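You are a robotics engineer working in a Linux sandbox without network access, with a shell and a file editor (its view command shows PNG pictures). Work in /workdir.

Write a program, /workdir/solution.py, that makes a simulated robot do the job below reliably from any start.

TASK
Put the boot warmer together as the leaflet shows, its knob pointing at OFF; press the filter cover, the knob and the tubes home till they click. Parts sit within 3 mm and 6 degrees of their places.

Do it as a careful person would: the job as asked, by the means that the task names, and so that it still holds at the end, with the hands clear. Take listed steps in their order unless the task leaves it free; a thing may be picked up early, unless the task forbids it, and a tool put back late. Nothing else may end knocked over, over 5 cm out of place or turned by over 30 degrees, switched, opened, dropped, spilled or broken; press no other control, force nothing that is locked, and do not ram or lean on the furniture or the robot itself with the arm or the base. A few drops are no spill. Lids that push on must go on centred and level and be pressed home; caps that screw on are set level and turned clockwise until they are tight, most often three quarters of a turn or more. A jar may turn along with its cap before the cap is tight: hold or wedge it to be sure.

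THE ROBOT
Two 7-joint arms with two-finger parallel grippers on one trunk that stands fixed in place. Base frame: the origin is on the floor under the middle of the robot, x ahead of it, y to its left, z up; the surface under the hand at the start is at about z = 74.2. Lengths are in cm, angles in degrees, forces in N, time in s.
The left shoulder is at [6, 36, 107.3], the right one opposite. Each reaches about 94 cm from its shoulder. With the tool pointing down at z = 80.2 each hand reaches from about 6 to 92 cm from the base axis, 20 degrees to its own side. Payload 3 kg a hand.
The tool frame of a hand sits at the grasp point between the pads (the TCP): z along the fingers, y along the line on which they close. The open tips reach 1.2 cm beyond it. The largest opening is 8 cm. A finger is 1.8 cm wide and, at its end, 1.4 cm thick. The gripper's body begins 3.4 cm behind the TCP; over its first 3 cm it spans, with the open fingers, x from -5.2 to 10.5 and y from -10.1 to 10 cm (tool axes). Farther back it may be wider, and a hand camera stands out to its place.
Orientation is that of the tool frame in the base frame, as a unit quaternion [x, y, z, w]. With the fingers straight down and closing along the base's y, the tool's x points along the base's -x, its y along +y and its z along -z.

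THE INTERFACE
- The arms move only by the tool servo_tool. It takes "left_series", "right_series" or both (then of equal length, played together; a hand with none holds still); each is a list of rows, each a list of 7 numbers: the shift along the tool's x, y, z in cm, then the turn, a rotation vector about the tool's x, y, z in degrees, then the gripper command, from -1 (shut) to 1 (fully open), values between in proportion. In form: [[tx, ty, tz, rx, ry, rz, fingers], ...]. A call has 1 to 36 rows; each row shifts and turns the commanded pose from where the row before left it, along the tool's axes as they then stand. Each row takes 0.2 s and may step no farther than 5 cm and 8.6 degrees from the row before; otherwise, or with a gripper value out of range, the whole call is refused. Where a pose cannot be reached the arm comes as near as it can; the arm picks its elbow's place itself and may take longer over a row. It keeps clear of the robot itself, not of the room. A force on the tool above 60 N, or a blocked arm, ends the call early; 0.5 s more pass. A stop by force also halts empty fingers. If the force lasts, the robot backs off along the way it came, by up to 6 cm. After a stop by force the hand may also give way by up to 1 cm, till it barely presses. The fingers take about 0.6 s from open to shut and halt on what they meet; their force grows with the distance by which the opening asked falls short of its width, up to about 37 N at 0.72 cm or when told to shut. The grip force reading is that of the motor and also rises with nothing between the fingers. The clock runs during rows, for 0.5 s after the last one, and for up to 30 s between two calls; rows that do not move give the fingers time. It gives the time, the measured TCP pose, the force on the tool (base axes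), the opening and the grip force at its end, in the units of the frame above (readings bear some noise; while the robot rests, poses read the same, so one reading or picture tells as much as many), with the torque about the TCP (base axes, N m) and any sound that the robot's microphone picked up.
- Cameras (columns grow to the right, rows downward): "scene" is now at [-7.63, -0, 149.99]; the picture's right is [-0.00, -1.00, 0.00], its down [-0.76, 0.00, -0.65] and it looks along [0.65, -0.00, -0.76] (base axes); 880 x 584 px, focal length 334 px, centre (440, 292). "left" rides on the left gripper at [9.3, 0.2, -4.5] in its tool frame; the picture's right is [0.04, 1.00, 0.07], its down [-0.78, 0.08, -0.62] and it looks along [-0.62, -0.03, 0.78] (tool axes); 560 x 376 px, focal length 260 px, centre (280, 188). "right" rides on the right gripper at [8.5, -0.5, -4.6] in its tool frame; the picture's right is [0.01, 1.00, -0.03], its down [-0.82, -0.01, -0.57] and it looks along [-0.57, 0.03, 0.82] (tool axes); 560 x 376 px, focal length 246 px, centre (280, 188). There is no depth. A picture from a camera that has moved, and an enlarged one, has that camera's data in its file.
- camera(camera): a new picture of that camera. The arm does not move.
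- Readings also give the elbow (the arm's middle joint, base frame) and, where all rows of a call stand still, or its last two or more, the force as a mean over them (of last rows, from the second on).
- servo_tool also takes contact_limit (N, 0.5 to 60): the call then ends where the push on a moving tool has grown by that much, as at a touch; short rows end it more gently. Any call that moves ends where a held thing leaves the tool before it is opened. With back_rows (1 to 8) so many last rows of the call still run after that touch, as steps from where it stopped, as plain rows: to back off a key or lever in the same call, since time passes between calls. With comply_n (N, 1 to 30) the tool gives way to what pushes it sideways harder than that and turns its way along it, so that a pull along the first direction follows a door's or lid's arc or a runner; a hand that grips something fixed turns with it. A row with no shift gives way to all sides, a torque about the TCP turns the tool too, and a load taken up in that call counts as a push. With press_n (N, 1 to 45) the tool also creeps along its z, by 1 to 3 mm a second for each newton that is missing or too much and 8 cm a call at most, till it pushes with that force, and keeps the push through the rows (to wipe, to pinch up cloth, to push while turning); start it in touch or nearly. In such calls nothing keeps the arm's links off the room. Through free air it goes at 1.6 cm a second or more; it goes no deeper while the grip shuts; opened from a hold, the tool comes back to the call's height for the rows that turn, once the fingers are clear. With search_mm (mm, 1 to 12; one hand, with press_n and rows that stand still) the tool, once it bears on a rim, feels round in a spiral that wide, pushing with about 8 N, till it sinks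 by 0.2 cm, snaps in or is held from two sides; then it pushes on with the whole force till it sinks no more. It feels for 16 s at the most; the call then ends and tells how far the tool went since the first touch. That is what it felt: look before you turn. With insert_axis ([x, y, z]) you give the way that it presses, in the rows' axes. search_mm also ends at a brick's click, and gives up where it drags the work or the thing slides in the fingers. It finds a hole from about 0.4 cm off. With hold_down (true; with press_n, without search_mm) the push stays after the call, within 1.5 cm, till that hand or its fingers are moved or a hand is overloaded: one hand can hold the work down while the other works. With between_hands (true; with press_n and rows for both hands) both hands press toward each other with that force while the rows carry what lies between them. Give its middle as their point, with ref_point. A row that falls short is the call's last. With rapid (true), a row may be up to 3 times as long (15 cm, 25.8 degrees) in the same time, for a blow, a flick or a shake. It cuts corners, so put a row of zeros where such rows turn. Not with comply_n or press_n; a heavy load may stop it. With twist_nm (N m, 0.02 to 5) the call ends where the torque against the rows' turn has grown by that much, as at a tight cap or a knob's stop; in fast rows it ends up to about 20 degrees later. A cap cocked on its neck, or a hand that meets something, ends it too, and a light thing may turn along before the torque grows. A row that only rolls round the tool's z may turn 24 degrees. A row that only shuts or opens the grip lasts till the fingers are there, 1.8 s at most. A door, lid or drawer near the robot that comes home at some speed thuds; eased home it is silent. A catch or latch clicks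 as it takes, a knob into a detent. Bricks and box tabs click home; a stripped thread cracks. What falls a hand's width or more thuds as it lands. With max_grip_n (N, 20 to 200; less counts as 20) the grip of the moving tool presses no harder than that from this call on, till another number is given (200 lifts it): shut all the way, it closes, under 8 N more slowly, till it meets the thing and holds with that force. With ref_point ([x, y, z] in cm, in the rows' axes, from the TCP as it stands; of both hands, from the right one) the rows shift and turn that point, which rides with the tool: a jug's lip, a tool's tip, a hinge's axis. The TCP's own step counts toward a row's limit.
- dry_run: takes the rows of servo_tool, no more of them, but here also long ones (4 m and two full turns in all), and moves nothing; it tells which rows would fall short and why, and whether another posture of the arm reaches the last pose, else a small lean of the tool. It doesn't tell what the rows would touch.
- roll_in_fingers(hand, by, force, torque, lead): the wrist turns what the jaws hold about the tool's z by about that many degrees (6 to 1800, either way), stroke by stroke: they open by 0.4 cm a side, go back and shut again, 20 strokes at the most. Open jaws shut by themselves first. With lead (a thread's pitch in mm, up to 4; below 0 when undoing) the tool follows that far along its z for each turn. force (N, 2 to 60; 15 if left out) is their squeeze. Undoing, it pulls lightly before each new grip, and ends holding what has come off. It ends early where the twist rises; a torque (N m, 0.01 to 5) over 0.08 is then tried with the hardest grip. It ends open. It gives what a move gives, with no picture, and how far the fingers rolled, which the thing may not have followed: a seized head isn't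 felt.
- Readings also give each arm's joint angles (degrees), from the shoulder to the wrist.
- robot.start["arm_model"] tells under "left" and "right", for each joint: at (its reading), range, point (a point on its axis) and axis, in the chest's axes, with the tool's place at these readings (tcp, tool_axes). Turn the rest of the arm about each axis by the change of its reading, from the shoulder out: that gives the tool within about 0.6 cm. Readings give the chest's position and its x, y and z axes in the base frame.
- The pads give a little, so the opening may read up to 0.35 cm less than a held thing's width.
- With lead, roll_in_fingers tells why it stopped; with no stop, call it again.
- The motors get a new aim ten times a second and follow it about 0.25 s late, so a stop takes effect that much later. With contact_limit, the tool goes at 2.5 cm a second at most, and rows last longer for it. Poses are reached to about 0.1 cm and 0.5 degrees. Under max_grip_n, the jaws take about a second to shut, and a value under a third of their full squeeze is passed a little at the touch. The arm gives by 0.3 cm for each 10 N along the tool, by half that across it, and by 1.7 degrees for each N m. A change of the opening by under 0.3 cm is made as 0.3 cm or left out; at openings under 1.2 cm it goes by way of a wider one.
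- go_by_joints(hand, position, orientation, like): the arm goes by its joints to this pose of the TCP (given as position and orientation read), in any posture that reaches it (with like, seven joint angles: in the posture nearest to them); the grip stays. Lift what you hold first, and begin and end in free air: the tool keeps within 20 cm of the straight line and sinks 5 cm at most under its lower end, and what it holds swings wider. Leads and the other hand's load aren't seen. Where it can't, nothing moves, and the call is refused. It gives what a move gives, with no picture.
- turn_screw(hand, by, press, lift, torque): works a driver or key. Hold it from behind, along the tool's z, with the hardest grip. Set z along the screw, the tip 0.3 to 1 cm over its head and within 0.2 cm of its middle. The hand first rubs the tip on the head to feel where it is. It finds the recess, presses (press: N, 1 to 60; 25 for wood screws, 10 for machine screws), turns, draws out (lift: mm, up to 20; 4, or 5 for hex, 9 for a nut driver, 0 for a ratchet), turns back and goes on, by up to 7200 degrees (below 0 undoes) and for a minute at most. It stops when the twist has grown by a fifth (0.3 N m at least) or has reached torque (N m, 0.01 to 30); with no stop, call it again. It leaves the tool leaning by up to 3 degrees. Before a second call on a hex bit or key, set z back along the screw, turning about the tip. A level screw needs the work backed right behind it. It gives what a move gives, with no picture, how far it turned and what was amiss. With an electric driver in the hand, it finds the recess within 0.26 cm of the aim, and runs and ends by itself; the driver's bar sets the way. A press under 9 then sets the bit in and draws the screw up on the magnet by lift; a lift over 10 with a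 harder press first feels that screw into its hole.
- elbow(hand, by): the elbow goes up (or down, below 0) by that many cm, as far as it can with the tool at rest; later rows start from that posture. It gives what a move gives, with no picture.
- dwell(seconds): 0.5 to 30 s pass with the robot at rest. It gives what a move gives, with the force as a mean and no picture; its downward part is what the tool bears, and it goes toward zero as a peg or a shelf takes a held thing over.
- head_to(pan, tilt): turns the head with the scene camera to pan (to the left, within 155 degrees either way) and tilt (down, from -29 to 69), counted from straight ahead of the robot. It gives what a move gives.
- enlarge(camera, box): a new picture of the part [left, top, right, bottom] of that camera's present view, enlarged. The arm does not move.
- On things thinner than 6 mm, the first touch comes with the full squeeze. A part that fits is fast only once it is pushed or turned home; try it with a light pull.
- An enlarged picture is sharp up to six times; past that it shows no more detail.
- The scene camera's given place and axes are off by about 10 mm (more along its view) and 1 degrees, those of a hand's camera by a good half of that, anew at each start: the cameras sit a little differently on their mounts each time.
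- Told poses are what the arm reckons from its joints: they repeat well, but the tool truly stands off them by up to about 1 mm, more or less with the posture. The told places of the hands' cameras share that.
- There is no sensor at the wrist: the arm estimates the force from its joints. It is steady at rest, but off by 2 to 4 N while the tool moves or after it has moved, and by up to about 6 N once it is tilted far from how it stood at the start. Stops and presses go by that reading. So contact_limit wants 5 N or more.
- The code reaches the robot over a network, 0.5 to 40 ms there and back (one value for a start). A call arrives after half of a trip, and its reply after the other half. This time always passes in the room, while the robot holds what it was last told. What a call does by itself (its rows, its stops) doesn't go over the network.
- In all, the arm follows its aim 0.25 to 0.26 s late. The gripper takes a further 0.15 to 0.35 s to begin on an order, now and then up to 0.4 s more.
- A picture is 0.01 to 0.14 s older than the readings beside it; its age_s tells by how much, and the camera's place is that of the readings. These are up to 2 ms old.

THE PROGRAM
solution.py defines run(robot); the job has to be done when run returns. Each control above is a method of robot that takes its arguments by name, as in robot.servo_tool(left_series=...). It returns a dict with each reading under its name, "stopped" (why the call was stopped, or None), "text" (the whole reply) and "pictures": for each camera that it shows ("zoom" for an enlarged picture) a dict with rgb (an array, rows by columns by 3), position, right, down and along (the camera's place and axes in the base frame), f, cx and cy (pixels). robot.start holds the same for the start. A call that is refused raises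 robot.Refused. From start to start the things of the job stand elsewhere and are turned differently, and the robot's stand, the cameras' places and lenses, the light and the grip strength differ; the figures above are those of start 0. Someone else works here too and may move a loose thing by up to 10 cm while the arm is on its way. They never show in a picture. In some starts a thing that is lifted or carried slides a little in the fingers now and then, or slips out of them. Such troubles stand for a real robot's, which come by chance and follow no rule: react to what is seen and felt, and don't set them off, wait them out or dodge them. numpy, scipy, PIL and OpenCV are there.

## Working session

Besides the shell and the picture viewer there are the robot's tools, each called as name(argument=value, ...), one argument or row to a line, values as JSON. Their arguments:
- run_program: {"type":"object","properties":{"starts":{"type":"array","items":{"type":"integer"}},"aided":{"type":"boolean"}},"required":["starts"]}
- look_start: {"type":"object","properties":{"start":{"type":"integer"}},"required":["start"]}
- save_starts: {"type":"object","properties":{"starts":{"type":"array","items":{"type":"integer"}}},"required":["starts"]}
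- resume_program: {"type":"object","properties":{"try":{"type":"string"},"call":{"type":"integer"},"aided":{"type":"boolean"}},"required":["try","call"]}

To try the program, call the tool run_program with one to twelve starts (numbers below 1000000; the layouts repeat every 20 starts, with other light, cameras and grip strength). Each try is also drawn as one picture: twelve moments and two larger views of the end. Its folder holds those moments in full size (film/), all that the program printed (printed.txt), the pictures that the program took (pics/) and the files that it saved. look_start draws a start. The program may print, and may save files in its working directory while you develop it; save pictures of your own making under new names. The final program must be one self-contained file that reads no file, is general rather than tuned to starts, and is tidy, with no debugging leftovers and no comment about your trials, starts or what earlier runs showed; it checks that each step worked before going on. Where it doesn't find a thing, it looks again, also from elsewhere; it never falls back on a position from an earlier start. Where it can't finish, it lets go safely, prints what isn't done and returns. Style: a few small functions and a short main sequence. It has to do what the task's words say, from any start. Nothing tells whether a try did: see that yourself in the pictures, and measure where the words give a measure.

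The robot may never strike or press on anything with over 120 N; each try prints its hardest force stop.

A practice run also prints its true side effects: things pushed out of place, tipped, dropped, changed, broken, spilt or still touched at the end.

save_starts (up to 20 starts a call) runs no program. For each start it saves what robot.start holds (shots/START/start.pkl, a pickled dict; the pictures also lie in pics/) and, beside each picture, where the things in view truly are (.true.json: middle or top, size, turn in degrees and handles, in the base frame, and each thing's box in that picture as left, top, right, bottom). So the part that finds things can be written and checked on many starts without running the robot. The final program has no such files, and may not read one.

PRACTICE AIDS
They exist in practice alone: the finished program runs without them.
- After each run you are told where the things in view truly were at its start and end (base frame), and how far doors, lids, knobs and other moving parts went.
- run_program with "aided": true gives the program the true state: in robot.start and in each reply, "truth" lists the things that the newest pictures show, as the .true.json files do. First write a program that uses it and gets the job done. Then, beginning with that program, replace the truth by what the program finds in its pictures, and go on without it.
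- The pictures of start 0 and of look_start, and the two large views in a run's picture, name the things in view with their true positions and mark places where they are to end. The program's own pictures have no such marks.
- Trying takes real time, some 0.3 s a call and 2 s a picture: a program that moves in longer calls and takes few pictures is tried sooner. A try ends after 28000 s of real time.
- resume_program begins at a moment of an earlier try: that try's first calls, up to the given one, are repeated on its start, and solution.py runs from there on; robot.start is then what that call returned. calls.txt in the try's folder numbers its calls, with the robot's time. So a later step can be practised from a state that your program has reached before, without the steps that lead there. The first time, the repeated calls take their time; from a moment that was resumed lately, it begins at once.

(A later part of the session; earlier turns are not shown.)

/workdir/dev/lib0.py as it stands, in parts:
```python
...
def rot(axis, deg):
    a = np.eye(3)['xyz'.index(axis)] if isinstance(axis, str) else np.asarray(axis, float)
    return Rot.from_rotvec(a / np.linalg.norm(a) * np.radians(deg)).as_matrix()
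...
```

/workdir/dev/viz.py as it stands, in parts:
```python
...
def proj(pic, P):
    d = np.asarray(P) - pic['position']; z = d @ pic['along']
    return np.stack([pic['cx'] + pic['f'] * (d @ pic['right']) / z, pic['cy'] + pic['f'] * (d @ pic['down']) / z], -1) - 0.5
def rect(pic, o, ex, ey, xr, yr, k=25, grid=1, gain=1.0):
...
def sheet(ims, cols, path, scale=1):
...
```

View /workdir/pics/a.png

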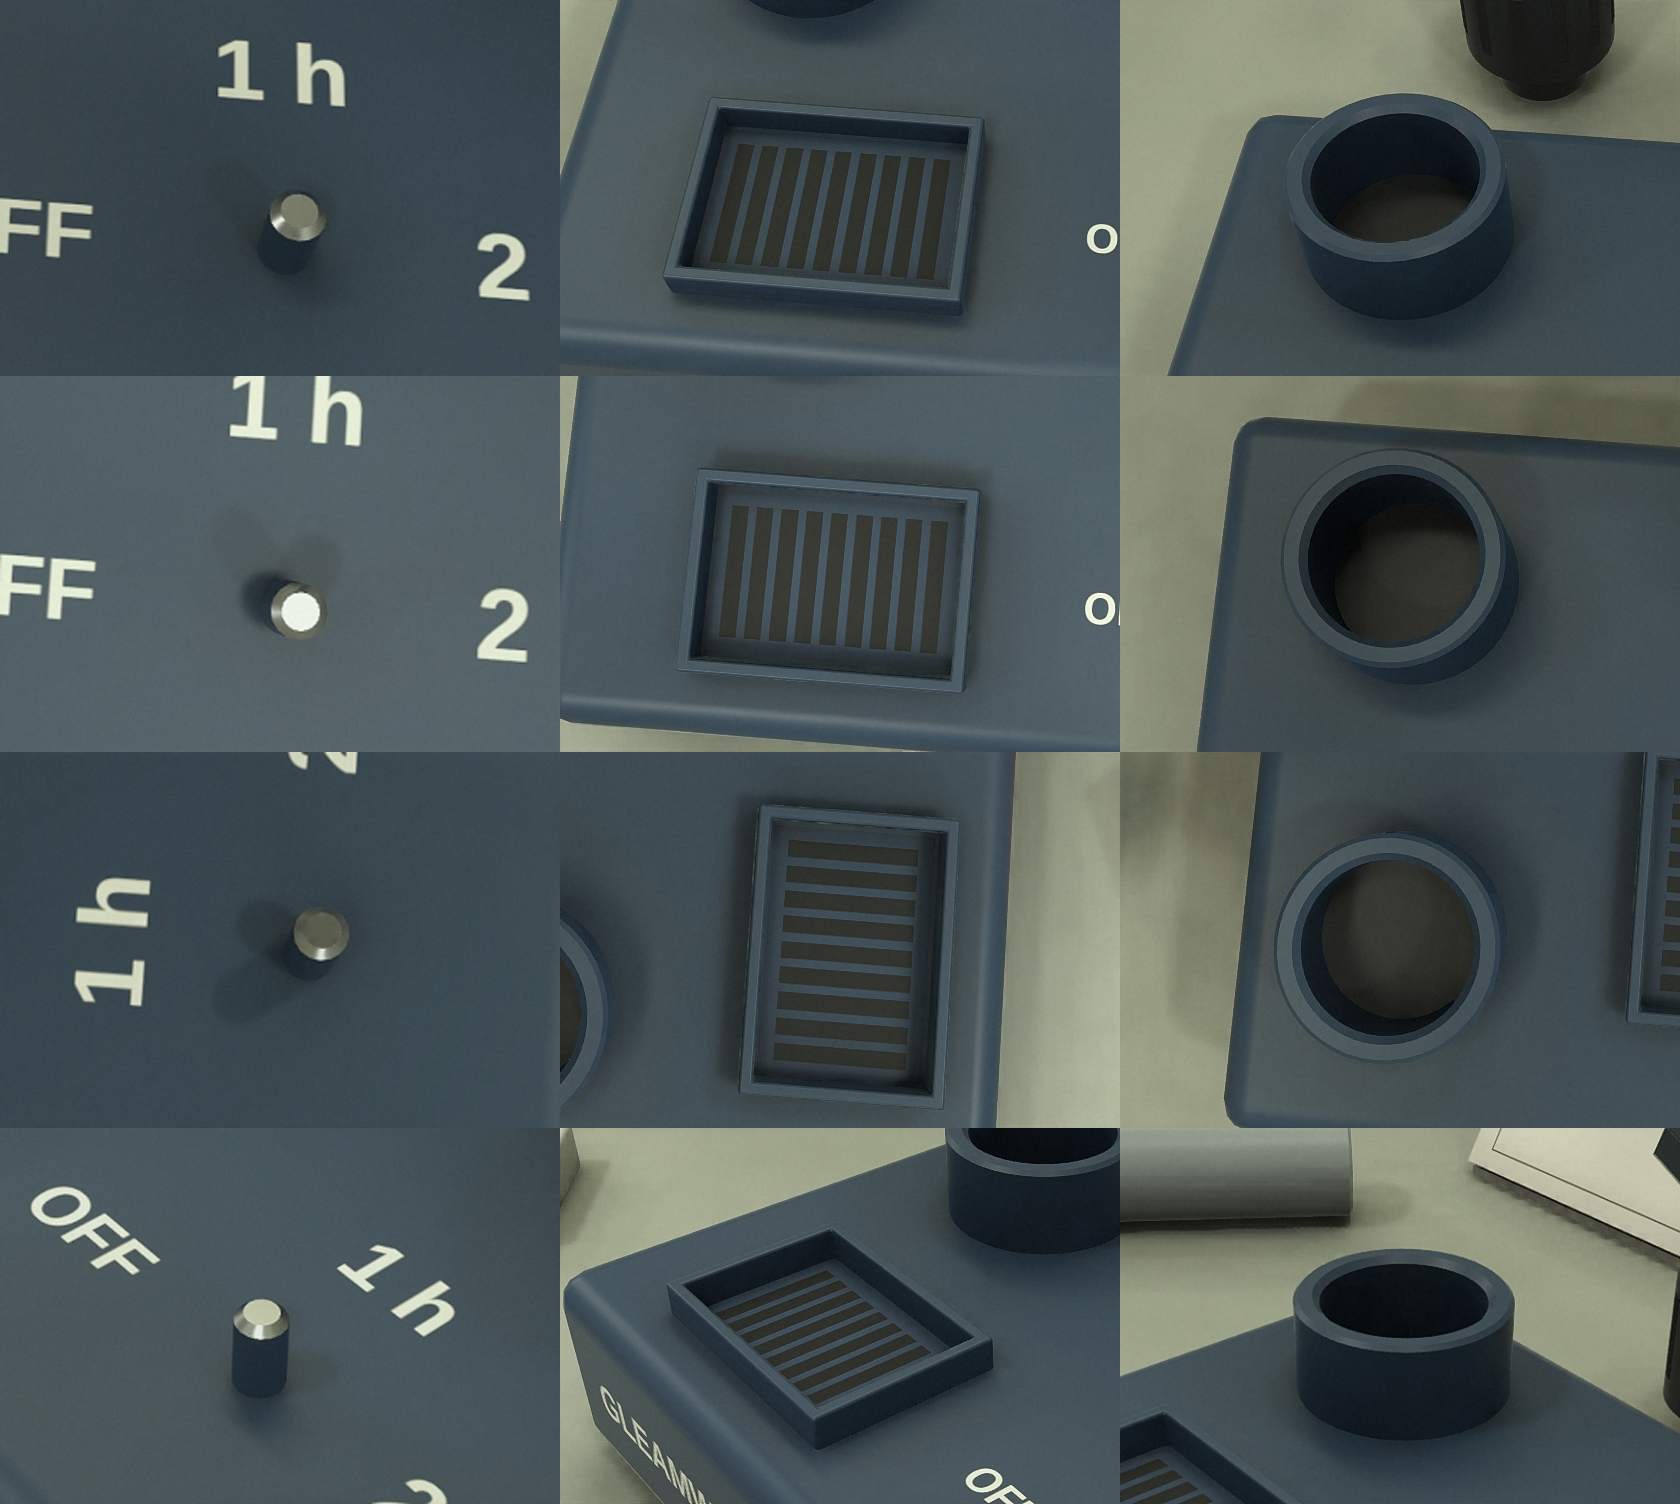

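View /workdir/pics/b.png

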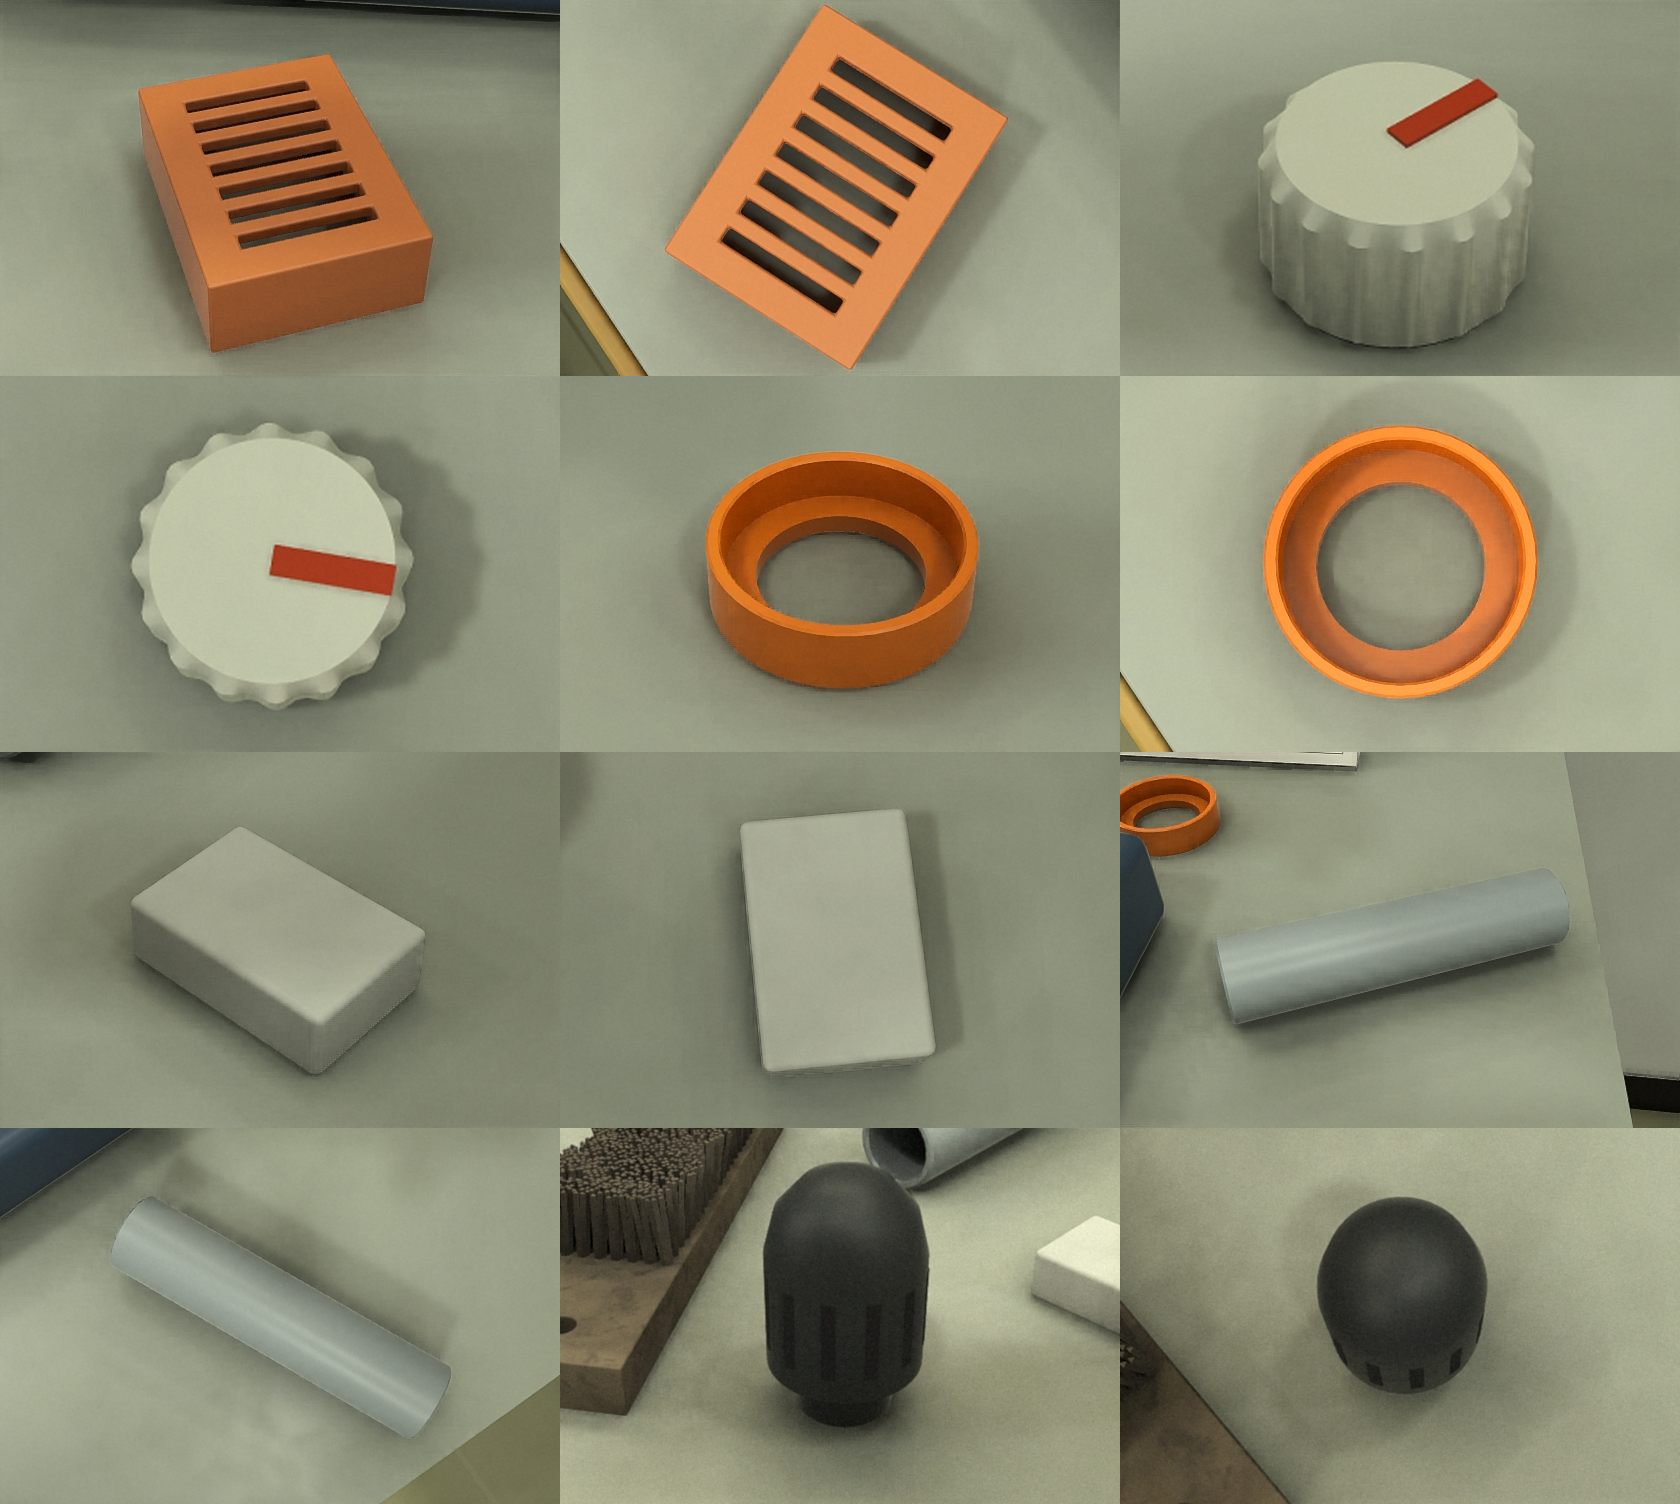

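View /workdir/pics/c.png

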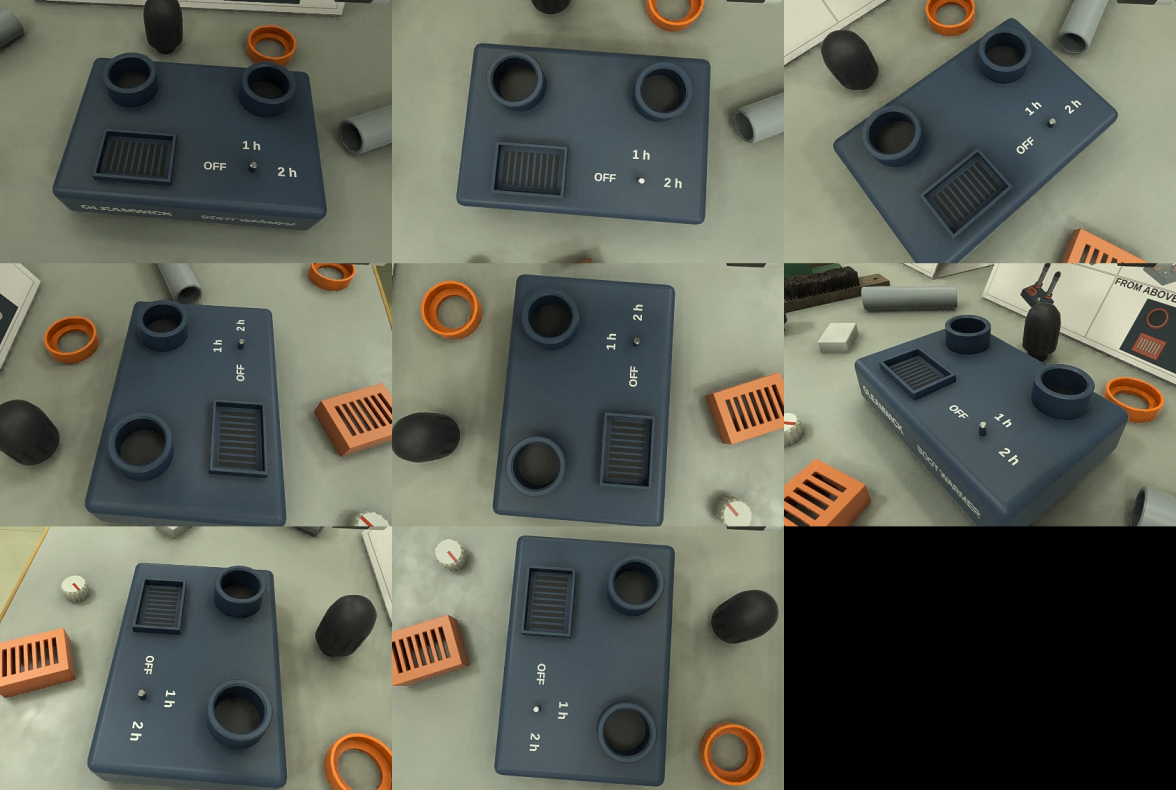

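```bash
cd /workdir/dev; cat > t.py <<'EOF'
from viz import *
from lib0 import rot, Rot
from scipy import ndimage, optimize
L = pickle.load(open('/workdir/runs/004_start3/log.pkl','rb'))
D={e['name']:e for e in L}
s=21.9/19; B=rot('z',-93); o=np.array([66.4,-16.6,73.3])
# quick calibration on the three lettering centroids
obs=[]
for e in L:
    if not e['name'].startswith('base'): continue
    k=60
    im=rect(e['pic'],o+[0,0,4.4*s],B[:,0]*s,B[:,1]*s,(-1,9.5),(-5.5,1),k=k,grid=0).astype(float)
    g=im[...,0]; m=(g-ndimage.grey_opening(g,size=15)>50)
    lab,n=ndimage.label(ndimage.binary_dilation(m,iterations=14))
    cs=[(np.array(ndimage.center_of_mass(m&(lab==i+1)))[::-1]/k+[-1,-5.5],(m&(lab==i+1)).sum()) for i in range(n)]
    cs=[c for c,a in cs if a>300]
    got=[min(cs,key=lambda c:np.linalg.norm(c-g0)) for g0 in [(2,-3.3),(4.6,-1.3),(7,-3.3)]]
    print(e['name'],np.round(got,2).tolist())
    obs.append((e['pic'],[proj(e['pic'],o+s*B@[*c,4.4]) for c in got]))
def fix(pic,c):
    A=np.c_[pic['right'],pic['down'],pic['along']]; A2=A@Rot.from_rotvec(c[3:]).as_matrix()
    return dict(pic,position=pic['position']+A@c[:3],right=A2[:,0],down=A2[:,1],along=A2[:,2])
def res(x):
    P=x[6:].reshape(3,3)
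    return np.r_[np.concatenate([(proj(fix(p,x[:6]),P)-uv).ravel() for p,uv in obs]),x[:3]/.5,x[3:6]/.01]
x0=np.r_[np.zeros(6),np.ravel([o+s*B@[*c,4.4] for c in [(2,-3.3),(4.6,-1.3),(7,-3.3)]])]
r=optimize.least_squares(res,x0,loss='soft_l1'); print(r.x[:6],np.round(r.fun,1)); print((r.x[6:].reshape(3,3)-o)@B/s)
c=r.x[:6]
ims=[rect(fix(D[n]['pic'],c),o+[0,0,z*s],B[:,0]*s,B[:,1]*s,(-10.5,10.5),(-7.5,7.5),k=50,grid=1,gain=1.5) for n,z in [('base0_25',4.5)]]
sheet(ims,1,'/workdir/pics/a.png')
EOF
python3 t.py
```

```text
base0_0 [[1.57, -3.31], [4.18, -1.46], [6.64, -3.32]]
base0_25 [[1.61, -3.43], [4.22, -1.58], [6.67, -3.43]]
base-45_10 [[1.6, -3.42], [4.18, -1.58], [6.64, -3.42]]
base-90_0 [[1.53, -3.41], [4.08, -1.56], [6.5, -3.4]]
base-90_25 [[1.52, -3.43], [4.1, -1.57], [6.54, -3.42]]
base45_-20 [[1.54, -3.3], [4.15, -1.45], [6.57, -3.28]]
base90_0 [[1.58, -3.37], [4.17, -1.51], [6.62, -3.38]]
base90_25 [[1.57, -3.36], [4.18, -1.5], [6.63, -3.37]]
[ 4.01235637e-02 -2.36096704e-01 -5.04701178e-02 -1.04211966e-02
 -6.90781012e-05 -3.89856087e-04] [-0.4 -1.  -0.4 -1.2 -0.3 -1.   0.1  0.3  0.3  0.3  0.3  0.2  0.4 -0.1
  0.4 -0.1  0.4 -0.2 -0.1  0.3 -0.1  0.5 -0.2  0.6  0.1  0.1  0.1  0.3
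  0.   0.3  0.4  0.1  0.4 -0.   0.1 -0.1 -0.3  0.5 -0.4  0.5 -0.5  0.7
 -0.1 -0.5 -0.1 -0.4 -0.1 -0.5  0.1 -0.5 -0.1 -1.  -0.  -0. ]
[[ 1.55942798 -3.37992041  4.48983891]
 [ 4.15723113 -1.52598579  4.47142602]
 [ 6.60499817 -3.37813629  4.48333667]]
```

View /workdir/pics/a.png

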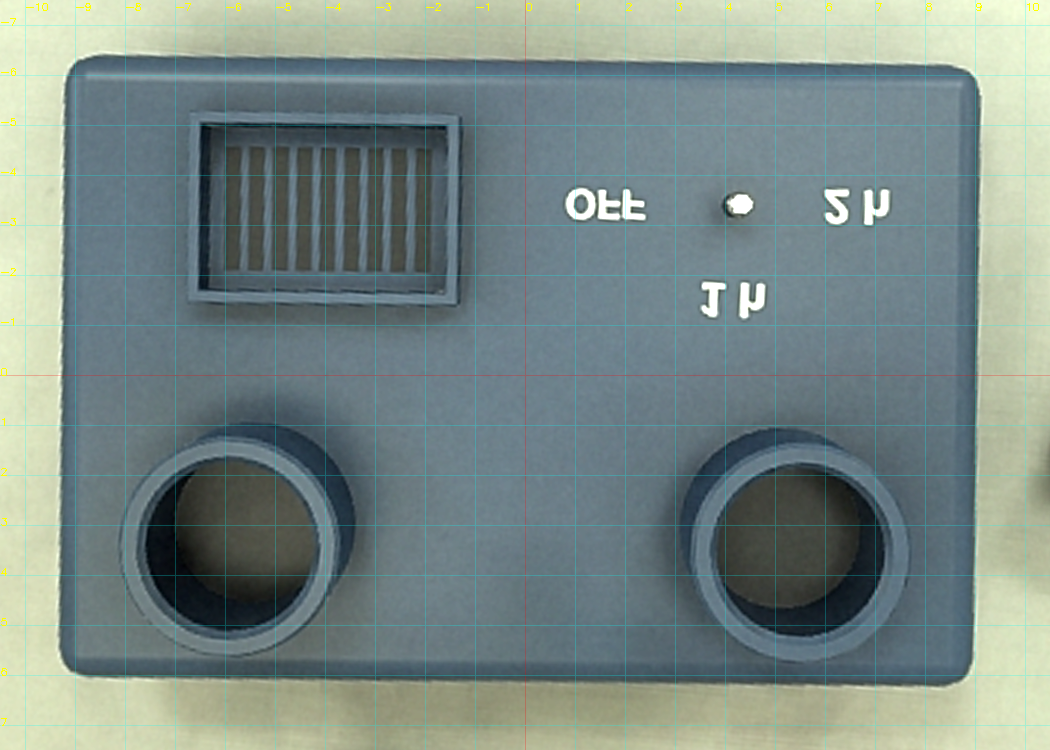

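```bash
mkdir -p /workdir/src; cd /workdir; cat > src/a_geom.py <<'EOF'
"""Assemble the boot warmer: felt, cover, knob (at OFF), tubes, drip cups, nozzles.

Things are found by matching the edges and colours of simple shape models to the pictures. The
cameras are calibrated on the base, moves are checked against a model of the arms and of what stands
on the table, and every part is measured in the hand before it goes in and in its seat afterwards.
Lengths are in cm, angles in degrees, poses are 4 x 4 matrices in the robot's base frame.
"""
import copy
import itertools
from functools import cached_property

import cv2
import numpy as np
from scipy.spatial.transform import Rotation

HANDS = ("left", "right")
UP = np.array([0.0, 0.0, 1.0])


# ---------------------------------------------------------------- poses

def shift(x=0.0, y=0.0, z=0.0):
    pose = np.eye(4)
    pose[:3, 3] = x, y, z
    return pose


def turn(x=0.0, y=0.0, z=0.0):
    """The turn by this rotation vector."""
    pose = np.eye(4)
    pose[:3, :3] = cv2.Rodrigues(np.radians([x, y, z]))[0]
    return pose


def inverse(pose):
    return np.linalg.inv(pose)


def apply(pose, points):
    return np.asarray(points) @ pose[:3, :3].T + pose[:3, 3]


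def place_of(pose):
    return pose[:3, 3]


def yaw_of(pose):
    return np.degrees(np.arctan2(pose[1, 0], pose[0, 0]))


def tilt_of(pose):
    return np.degrees(np.arccos(np.clip(pose[2, 2], -1, 1)))


def turn_between(a, b):
    """The rotation vector, in a's axes, that takes a to b."""
    return Rotation.from_matrix(a[:3, :3].T @ b[:3, :3]).as_rotvec(degrees=True)


def norm(vectors):
    return np.linalg.norm(vectors, axis=-1)


def unit(vectors):
    return vectors / np.maximum(norm(vectors), 1e-9)[..., None]


def distance(a, b):
    return norm(place_of(a) - place_of(b))


def wrap(angle, period=360):
    return (angle + period / 2) % period - period / 2


def nudged(pose, change):
    """The pose shifted by change[:3] and turned about its own origin by change[3:6], in base axes."""
    moved = turn(*change[3:6]) @ pose
    moved[:3, 3] = place_of(pose) + change[:3]
    return moved


EOF
cat > src/b_shapes.py <<'EOF'
# ---------------------------------------------------------------- shapes

def subdivided(points, scale=1.0, step=0.5):
    """The polyline with extra points, so that no piece is longer than step."""
    points = np.array(points, float)
    pieces = [np.linspace(a, b, int(norm((b - a) * scale) / step) + 1, endpoint=False)
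              for a, b in zip(points, points[1:])]
    return np.vstack(pieces + [points[-1]])


class Solid:
    """A profile of (offset, height) points swept round an axis, or round a rectangle of half sizes `half`."""

    CELL = 0.025

    def __init__(self, profile, half=(0, 0), at=(0, 0)):
        self.profile, self.half, self.at = np.array(profile, float), np.array(half, float), np.array(at, float)
        cells = self.cells(self.profile[:, 0], self.profile[:, 1])
        section = np.zeros(cells.max(axis=0)[::-1] + 3, np.uint8)
        self.section = cv2.erode(cv2.fillPoly(section, [cells], 1), np.ones((5, 5))) > 0

    def cells(self, offset, height):
        return np.stack([(offset + self.half.min()) / self.CELL, height / self.CELL + 2], -1).astype(np.int32)

    def contains(self, points):
        x, y = np.abs(points[..., 0] - self.at[0]), np.abs(points[..., 1] - self.at[1])
        offset = np.maximum(x - self.half[0], y - self.half[1]) if self.half.any() else np.hypot(x, y)
        cells = np.clip(self.cells(offset, points[..., 2]), 0, np.array(self.section.shape[::-1]) - 1)
        return self.section[cells[..., 1], cells[..., 0]]

    def edges(self):
        """For each edge of the mesh: its middle, its run and the normals of the faces beside it."""
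        if self.half.any():
            corners = [(1, -1), (1, 1), (-1, 1), (-1, -1), (1, -1)]
            ring = subdivided(corners, self.half, 0.35)[:-1]
        else:
            angles = np.radians(np.arange(0, 360, 7.5))
            ring = np.c_[np.cos(angles), np.sin(angles)]
        profile = subdivided(self.profile)
        flat = self.at + ring[:, None] * (self.half + profile[:, :1])
        here = np.dstack([flat, np.broadcast_to(profile[:, 1], flat.shape[:2])])
        beside = np.roll(here, -1, axis=0)
        normals = unit(np.cross(beside[:, 1:] - here[:, :-1], here[:, 1:] - beside[:, :-1]))
        level = [(here + beside)[:, 1:-1] / 2, (beside - here)[:, 1:-1], normals[:, :-1], normals[:, 1:]]
        rising = [(here[:, 1:] + here[:, :-1]) / 2, np.diff(here, axis=1), normals, np.roll(normals, 1, axis=0)]
        return np.concatenate([np.stack(group, 2).reshape(-1, 4, 3) for group in (level, rising)])


def block(half, height):
    return Solid([(-min(half), 0), (0, 0), (0, height), (-min(half), height)], half)


def stripe(half, at, height):
    return Solid([(0, height - 0.01), (0, height), (-min(half), height)], half, at)


class Shape:
    """A thing made of solids, standing on the origin, in the kit's own unit of length."""

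    def __init__(self, *solids):
        self.bodies = [solid for solid in solids if solid.section.any()]
        edges = np.concatenate([solid.edges() for solid in solids])
        bend = np.sum(edges[:, 2] * edges[:, 3], axis=1)
        real = (bend < 0.9999) & (norm(edges[:, 1]) > 0.02)
        self.edges, self.sharp = edges[real], bend[real] < 0.8
        self.low, self.high = edges[:, 0].min(axis=0), edges[:, 0].max(axis=0)

    def hidden(self, points, eye):
        steps = np.geomspace(0.08, norm(self.high - self.low), 40)
        rays = points[:, None] + unit(eye - points)[:, None] * steps[:, None]
        return np.any([solid.contains(rays).any(axis=1) for solid in self.bodies], axis=0)

    def outline(self, eye):
        """Middles and runs of the creases and silhouette edges that show from the eye."""
        front = np.einsum("nkd,nd->nk", self.edges[:, 2:], eye - self.edges[:, 0]) > 0
        edges = self.edges[np.where(self.sharp, front.any(axis=1), front[:, 0] != front[:, 1])]
        edges = edges[~self.hidden(edges[:, 0], eye)]
        return edges[:, 0], edges[:, 1]


EOF
cat > src/d_view.py <<'EOF'
# ---------------------------------------------------------------- pictures

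def camera_pose(picture):
    pose = shift(*picture["position"])
    pose[:3, :3] = Rotation.from_matrix(np.c_[picture["right"], picture["down"], picture["along"]]).as_matrix()
    return pose


class View:
    """A picture with its camera, whose told pose is put right by `correction`."""

    def __init__(self, picture, correction=np.eye(4)):
        self.pose = camera_pose(picture) @ correction
        self.focal = picture["f"]
        self.centre = np.array([picture["cx"], picture["cy"]]) - 0.5
        self.size = np.array(picture["rgb"].shape[1::-1])
        self.tones = np.log(cv2.GaussianBlur(picture["rgb"].astype(np.float32), (0, 0), 0.9) + 15)

    def at(self, pose):
        view = copy.copy(self)
        view.pose = pose
        return view

    def depth(self, points):
        return np.maximum((points - place_of(self.pose)) @ self.pose[:3, 2], 0.1)

    def project(self, points):
        across = (points - place_of(self.pose)) @ self.pose[:3, :2]
        return self.centre + self.focal * across / self.depth(points)[..., None]

    def shows(self, points):
        pixels = self.project(points)
        return np.all((pixels > 2) & (pixels < self.size - 3), axis=-1)

    def sample(self, pixels):
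        """The logarithmic colours at these pixels."""
        grid = pixels.reshape(len(pixels), -1, 2).astype(np.float32)
        tones = cv2.remap(self.tones, grid, None, cv2.INTER_LINEAR, borderMode=cv2.BORDER_REPLICATE)
        return tones.reshape(pixels.shape[:-1] + (3,))


def sized(pose, scale):
    return pose @ np.diag([scale, scale, scale, 1.0])


def visible_edges(shape, pose, view):
    """The shape's edge points that the view shows, with their normals and lengths in the picture."""
    points, runs = shape.outline(apply(inverse(pose), place_of(view.pose)))
    along = view.project(apply(pose, points + runs / 2)) - view.project(apply(pose, points - runs / 2))
    keep = view.shows(apply(pose, points))
    return points[keep], unit(along[keep, ::-1] * [1, -1]), norm(along[keep])


def match_edges(shape, pose, view, reach):
    """Pair the shape's edge points with the picture's edges within `reach` cm of them."""
    points, normals, lengths = visible_edges(shape, pose, view)
    if not len(points):
        return points, normals, normals, lengths
    pixels = view.project(apply(pose, points))
    per_cm = view.focal / view.depth(apply(pose, points))
    steps = np.linspace(-1, 1, 25)
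    spans = np.maximum(reach * per_cm, 2.5)[:, None] * normals
    sideways = normals[:, ::-1] * [1, -1] * np.clip(lengths / 3, 1, 3)[:, None]
    grid = (pixels[:, None, None] + steps[:, None, None] * spans[:, None, None]
            + np.array([[-1], [0], [1]]) * sideways[:, None, None])
    gap = (normals * np.maximum(norm(spans) / 12, 1)[:, None])[:, None, None]
    contrast = norm((view.sample(grid + gap) - view.sample(grid - gap)).mean(axis=2))
    before, middle, after = contrast[:, :-2], contrast[:, 1:-1], contrast[:, 2:]
    merit = ((middle >= before) & (middle > after)) * middle / (middle + 0.15) * np.exp(-1.5 * steps[1:-1] ** 2)
    best = np.arange(len(points)), merit.argmax(axis=1)
    vertex = (before - after)[best] / np.minimum(2 * (before + after - 2 * middle)[best], -1e-6)
    found = pixels + (steps[1:-1][best[1]] + np.clip(vertex, -1, 1) / 12)[:, None] * spans
    trust = (merit[best] > 0) * np.clip((middle[best] - 0.02) / 0.1, 0, 1) * lengths / per_cm
    return points, found, normals / per_cm[:, None], trust


def fit_edges(model, spread, reaches):
    """The parameters, expected within `spread` of zero, for which the (shape, pose, view) triples
    that model(parameters) lists lie best on the pictures' edges."""
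    spread = np.array(spread, float)
    x = np.zeros(len(spread))
    free = np.flatnonzero(spread)
    for reach in reaches:
        matches = [match_edges(*triple, reach) for triple in model(x)]
        trust = np.concatenate([match[3] for match in matches])

        def misses(x):
            return np.concatenate([np.sum((view.project(apply(pose, points)) - found) * normals, axis=1)
                                   for (_, pose, view), (points, found, normals, _) in zip(model(x), matches)])

        miss = misses(x)
        slopes = np.stack([(misses(x + 1e-3 * change) - miss) / 1e-3 for change in np.diag(spread)[free]], 1)
        step = np.zeros(len(free))
        for _ in range(5):
            weights = trust / (1 + ((miss + slopes @ step) / (0.3 * reach)) ** 2) / (0.3 * reach) ** 2
            step = -np.linalg.solve(slopes.T * weights @ slopes + np.eye(len(free)),
                                    slopes.T @ (weights * miss) + x[free] / spread[free])
        x[free] += step * spread[free]
    return x


EOF
cat > dev/geo.py <<'EOF'
import pickle,sys
from viz import sheet
exec(''.join(open('/workdir/src/'+f).read() for f in ['a_geom.py','b_shapes.py','d_view.py']))
L = pickle.load(open('/workdir/runs/004_start3/log.pkl','rb'))
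def base(g):
    r=g['r']; a=np.radians([5,33,62,90])
    prof=[(-g['hy'],0),(g['draft'],0)]+[(-r+r*np.cos(t),g['h']-r+r*np.sin(t)) for t in a]+[(-g['hy'],g['h'])]
    h=g['h']; H=g['H']; c=g['c']
    sock=[(g['ro']-.1,h),(g['ro'],h),(g['ro'],H-g['co']),(g['ro']-g['co'],H),(g['ri']+c,H),(g['ri'],H-c),(g['ri'],g['floor']),(g['ri']+.1,g['floor'])]
    fr=[(-.1,h),(0,h),(0,g['fh']),(-g['fw'],g['fh']),(-g['fw'],h),(-.1,h)]
    return Shape(Solid(prof,(g['hx'],g['hy'])),*[Solid(sock,at=(k*g['sx'],g['sy'])) for k in(-1,1)],Solid(fr,(g['fa'],g['fb']),(g['fx'],g['fy'])),
       *[stripe((g['gw'],g['gl']),(g['fx']+k*g['gp'],g['fy']),h+.01) for k in range(-4,5)],
       Solid([(0,h),(g['pr'],h),(g['pr'],g['ph']-.08),(g['pr']-.08,g['ph']),(0,g['ph'])],at=(g['px'],g['py'])))
G=dict(r=.5,hx=9.15,hy=6.15,draft=.3,h=4.5,H=6.4,c=.1,co=.06,ro=2.0,ri=1.6,floor=4.55,sx=5.25,sy=3.05,fh=5.2,fw=.18,fa=2.62,fb=1.82,fx=-3.87,fy=-3.25,gw=.15,gl=1.22,gp=.47,pr=.25,ph=5.5,px=4.27,py=-3.4)
def draw(pic,view,shape,pose,gain=1.5):
    im=np.clip(pic['rgb']*gain,0,255).astype(np.uint8)
    p,n,l=visible_edges(shape,pose,view)
    for u in view.project(apply(pose,p)): cv2.circle(im,tuple(int(round(a*16)) for a in u),12,(255,255,0),-1,cv2.LINE_AA,4)
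    return np.ascontiguousarray(im[::-1,::-1])
def fitgeo(make,G,triples,model,spread,reach,sg=0.1,fixed=()):
    # geometry step by finite differences on edges matched by index
    keys=[k for k in G if k not in fixed]; sh=make(G); x=np.zeros(len(spread)); tr=model(x,sh)
    M=[match_edges(*t,reach) for t in tr]
    from scipy.spatial import cKDTree
    tree=cKDTree(sh.edges[:,0]); idx=[tree.query(m[0])[1] for m in M]
    def mis(x,E): return np.concatenate([np.sum((v.project(apply(p,E[i]))-m[1])*m[2],1) for (_,p,v),m,i in zip(model(x,sh),M,idx)])
    E=sh.edges[:,0]; m0=mis(x,E); J=[(mis(x+1e-3*d,E)-m0)/1e-3 for d in np.diag(spread)]
    for k in keys:
        E2=make(dict(G,**{k:G[k]+1e-5})).edges[:,0]
        J.append((mis(x,E2)-m0)/1e-5*sg if E2.shape==E.shape else m0*0)
    J=np.array(J).T; t=np.concatenate([m[3] for m in M]); st=np.zeros(J.shape[1])
    for _ in range(5):
        w=t/(1+((m0+J@st)/(.3*reach))**2)/(.3*reach)**2
        st=-np.linalg.solve(J.T*w@J+np.eye(len(st)),J.T@(w*m0))
    for k,d in zip(keys,st[len(spread):]): G[k]+=d*sg
    return st[:len(spread)]*spread, np.median(np.abs(m0+J@st)[t>0])
if __name__=='__main__':
    s=21.9/19
    P=shift(66.35,-16.5,73.3)@turn(z=-92.5); C=shift(.04,-.236,-.05)@turn(-.6,0,0)
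    es=L[:20]; V=[View(e['pic']) for e in es]
    for it,reach in enumerate([.3,.3,.2,.2,.15,.15,.1,.1,.1,.07,.07,.05,.05,.05]):
        model=lambda x,sh:[(sh,sized(nudged(P,x),s),v.at(v.pose@C@shift(*x[6:9])@turn(*x[9:12]))) for v in V]
        x,m=fitgeo(base,G,None,model,np.array([1,1,1,0,0,2,.3,.3,.3,.5,.5,.5]),reach,fixed=('c','co') if it<10 else ())
        P=nudged(P,x); C=C@shift(*x[6:9])@turn(*x[9:12])
    print(m,place_of(P),yaw_of(P),place_of(C),turn_between(np.eye(4),C))
    print({k:round(float(v),3) for k,v in G.items()})
    pickle.dump((P,C),open('cal3.pkl','wb'))
    sh=base(G)
    sheet([draw(es[i]['pic'],V[i].at(V[i].pose@C),sh,sized(P,s)) for i in (0,14,15,16,17,7)],3,'/workdir/pics/a.png')
EOF
cd dev; time python3 geo.py
```

```text
0.02160530399037276 [ 66.36520178 -16.43599143  73.05535269] -92.20791451488564 [-0.00164693 -0.31047473 -1.39982663] [-0.72286541  0.09508597 -0.13884575]
{'r': 0.675, 'hx': 9.782, 'hy': 6.667, 'draft': -0.082, 'h': 4.7, 'H': 6.644, 'c': 0.138, 'co': 0.082, 'ro': 2.147, 'ri': 1.628, 'floor': 4.701, 'sx': 5.542, 'sy': 3.237, 'fh': 5.386, 'fw': 0.213, 'fa': 2.743, 'fb': 1.927, 'fx': -4.048, 'fy': -3.384, 'gw': 0.159, 'gl': 1.29, 'gp': 0.497, 'pr': 0.256, 'ph': 5.583, 'px': 4.457, 'py': -3.544}
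real	0m5.779s
user	0m7.346s
sys	0m0.140s
```

View /workdir/pics/a.png

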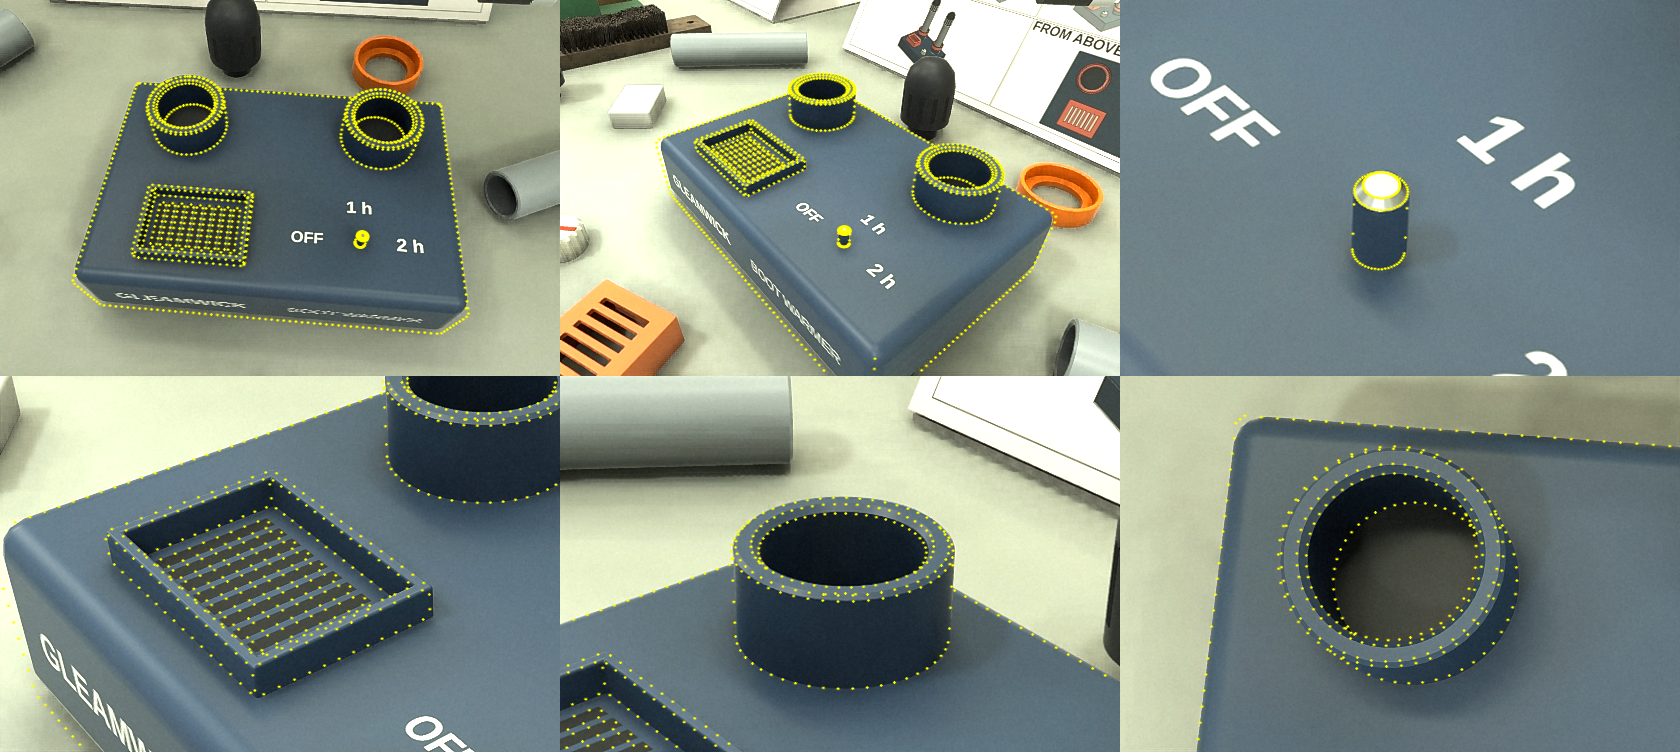

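```bash
cd /workdir/dev; sed -i "s/prof=\[(-g\['hy'\],0),(g\['draft'\],0)\]+/prof=[(-g['hy'],0)]+[(-r+r*np.cos(t),r-r*np.sin(t)) for t in a[::-1]]+/; s/a=np.radians(\[5,33,62,90\])/a=np.radians([0,22,45,68,90])/" geo.py
python3 - <<'EOF'
import re
t=open('geo.py').read()
t=re.sub(r"G=dict\(r=.5.*", "G=dict(r=.6,hx=9.5,hy=6.5,h=4.5,H=6.4,c=.13,co=.08,ro=2.09,ri=1.585,floor=4.5,sx=5.4,sy=3.15,fh=5.17,fw=.2,fa=2.67,fb=1.87,fx=-3.94,fy=-3.3,gw=.155,gl=1.255,gp=.484,pr=.25,ph=5.36,px=4.34,py=-3.45)",t)
t=t.replace("fixed=('c','co') if it<10 else ()","fixed=('c','co','hx','hy','H') if it<10 else ('hx','hy','H')").replace("C=shift(.04,-.236,-.05)@turn(-.6,0,0)","C=shift(0,-.3,-.65)@turn(-.7,.1,-.1)").replace('z=-92.5','z=-92.3')
open('geo.py','w').write(t)
EOF
sed -i 's/steps = np.geomspace(0.08, norm(self.high - self.low), 40)/steps = np.geomspace(0.6, norm(self.high - self.low), 36) - 0.5/' ../src/b_shapes.py
python3 geo.py
cat > geo2.py <<'EOF'
from geo import *
P,C=pickle.load(open('cal3.pkl','rb')); s=21.9/19
def cover(g): return Shape(block((g['a'],g['b']),g['h']),*[stripe((g['w'],g['l']),(k*g['p'],0),g['h']+.001) for k in range(-3,4)])
def felt(g): return Shape(block((g['a'],g['b']),g['h']))
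def knob(g): return Shape(Solid([(0,0),(g['r'],0),(g['r'],g['h1']),(g['r2'],g['h']),(0,g['h'])]),stripe((g['l'],g['w']),(g['x'],0),g['hp']))
def cup(g): return Shape(Solid([(2,0),(g['r'],0),(g['r'],g['h']),(g['r2'],g['h']),(g['r2'],g['f']),(g['r3'],g['f']),(g['r3'],0),(2,0)]))
def tube(g): return Shape(Solid([(1.4,0),(g['r'],0),(g['r'],g['h']),(g['r2'],g['h']),(g['r2'],0),(1.4,0)]))
def nozzle(g): return Shape(Solid([(0,0),(g['r0'],0),(g['r0'],g['z0']),(g['r1'],g['z0']),(g['r'],g['z1']),(g['r'],g['z2']),(g['r3'],g['z3']),(g['r4'],g['z4']),(0,g['h'])]))
T=L[0]['truth']; ims=[]
for name,k,make,G,fixed in [('cover',0,cover,dict(a=3.04,b=2.24,h=2,w=.16,l=1.2,p=.68),()),('filter',0,felt,dict(a=2.35,b=1.55,h=1.55),()),
    ('knob',0,knob,dict(r=1.22,h1=1.35,r2=1.08,h=1.5,l=.55,w=.13,x=-.55,hp=1.53),()),('cup',0,cup,dict(r=2.5,h=1.45,r2=2.25,f=.35,r3=1.62),()),
    ('tube',1,tube,dict(r=1.55,r2=1.3,h=12.99),('r2',)),('nozzle',0,nozzle,dict(r0=1.2,z0=1.2,r1=1.55,r=1.9,z1=1.8,z2=4.6,r3=1.5,z3=5.6,r4=.7,z4=6.1,h=6.2),('h','r'))]:
    t=[t for t in T if t['name'].endswith(name)][k]
    es=[e for e in L if e['name'].startswith(name)]; V=[View(e['pic'],C if name!='nozzle' else np.eye(4)) for e in es]
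    Q=shift(*t['centre'][:2],73.3)@turn(z=t['yaw'])
    if name=='tube': Q=shift(*t['centre'])@turn(z=t['yaw'])@turn(90)@shift(z=-6.5*s)
    Qs=[Q,Q]
    for reach in [.6,.4,.3,.2]:
        if name=='nozzle': Qs=[nudged(q,fit_edges(lambda x:[(make(G),sized(nudged(q,x),s),v)],[1,1,1,0,0,0],[reach])) for q,v in zip(Qs,V)]
    for reach in [.3,.2,.2,.1,.1,.07,.07,.05,.05,.05]:
        model=lambda x,sh:[(sh,sized(nudged(q,x),s),v) for q,v in zip(Qs,V)]
        x,m=fitgeo(make,G,None,model,np.array([1,1,.1,0,0,2]),reach,sg=.03,fixed=fixed); Qs=[nudged(q,x) for q in Qs]
    print(name,round(m,3),place_of(Qs[0]).round(2),round(yaw_of(Qs[0]),1),t['centre'],t['yaw'],{k:round(float(v),3) for k,v in G.items()})
    ims.append(draw(es[0]['pic'],V[0],make(G),sized(Qs[0],s),1))
sheet(ims,3,'/workdir/pics/a.png')
EOF
python3 geo2.py
```

```text
0.02210147986261409 [ 66.36526721 -16.43798756  73.23722269] -92.18815354120274 [-0.02675756 -0.25336116 -0.52766538] [-0.62999095  0.15284037 -0.15835493]
{'r': 0.739, 'hx': 9.5, 'hy': 6.5, 'h': 4.514, 'H': 6.4, 'c': 0.135, 'co': 0.08, 'ro': 2.084, 'ri': 1.581, 'floor': 4.52, 'sx': 5.379, 'sy': 3.143, 'fh': 5.185, 'fw': 0.21, 'fa': 2.661, 'fb': 1.874, 'fx': -3.926, 'fy': -3.288, 'gw': 0.154, 'gl': 1.253, 'gp': 0.482, 'pr': 0.249, 'ph': 5.374, 'px': 4.326, 'py': -3.437}
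cover 0.006 [ 50.02 -16.    73.29] -160.0 [50.1, -16.1, 74.4] -161.0 {'a': 3.024, 'b': 2.23, 'h': 1.91, 'w': 0.168, 'l': 1.308, 'p': 0.69}
filter 0.008 [62.93  7.59 73.31] -129.1 [63.1, 7.5, 74.2] -130.0 {'a': 2.336, 'b': 1.568, 'h': 1.453}
knob 0.005 [51.75 -5.81 73.33] 132.7 [51.8, -5.9, 74.2] 132.0 {'r': 1.237, 'h1': 1.336, 'r2': 1.132, 'h': 1.495, 'l': 0.563, 'w': 0.142, 'x': -0.562, 'hp': 1.529}
cup 0.014 [ 48.54 -38.62  73.35] 117.6 [48.5, -38.6, 74.1] 119.0 {'r': 2.512, 'h': 1.352, 'r2': 2.272, 'f': 0.437, 'r3': 1.606}
tube 0.016 [ 67.52 -31.9   75.01] 22.0 [70.3, -38.9, 75.1] 21.0 {'r': 1.577, 'r2': 1.3, 'h': 12.864}
nozzle 0.017 [57.73 16.35 73.29] -130.1 [57.3, 16.5, 76.9] -128.0 {'r0': 1.186, 'z0': 1.31, 'r1': 1.492, 'r': 1.9, 'z1': 1.714, 'z2': 4.472, 'r3': 1.608, 'z3': 5.634, 'r4': 0.702, 'z4': 6.104, 'h': 6.2}
```

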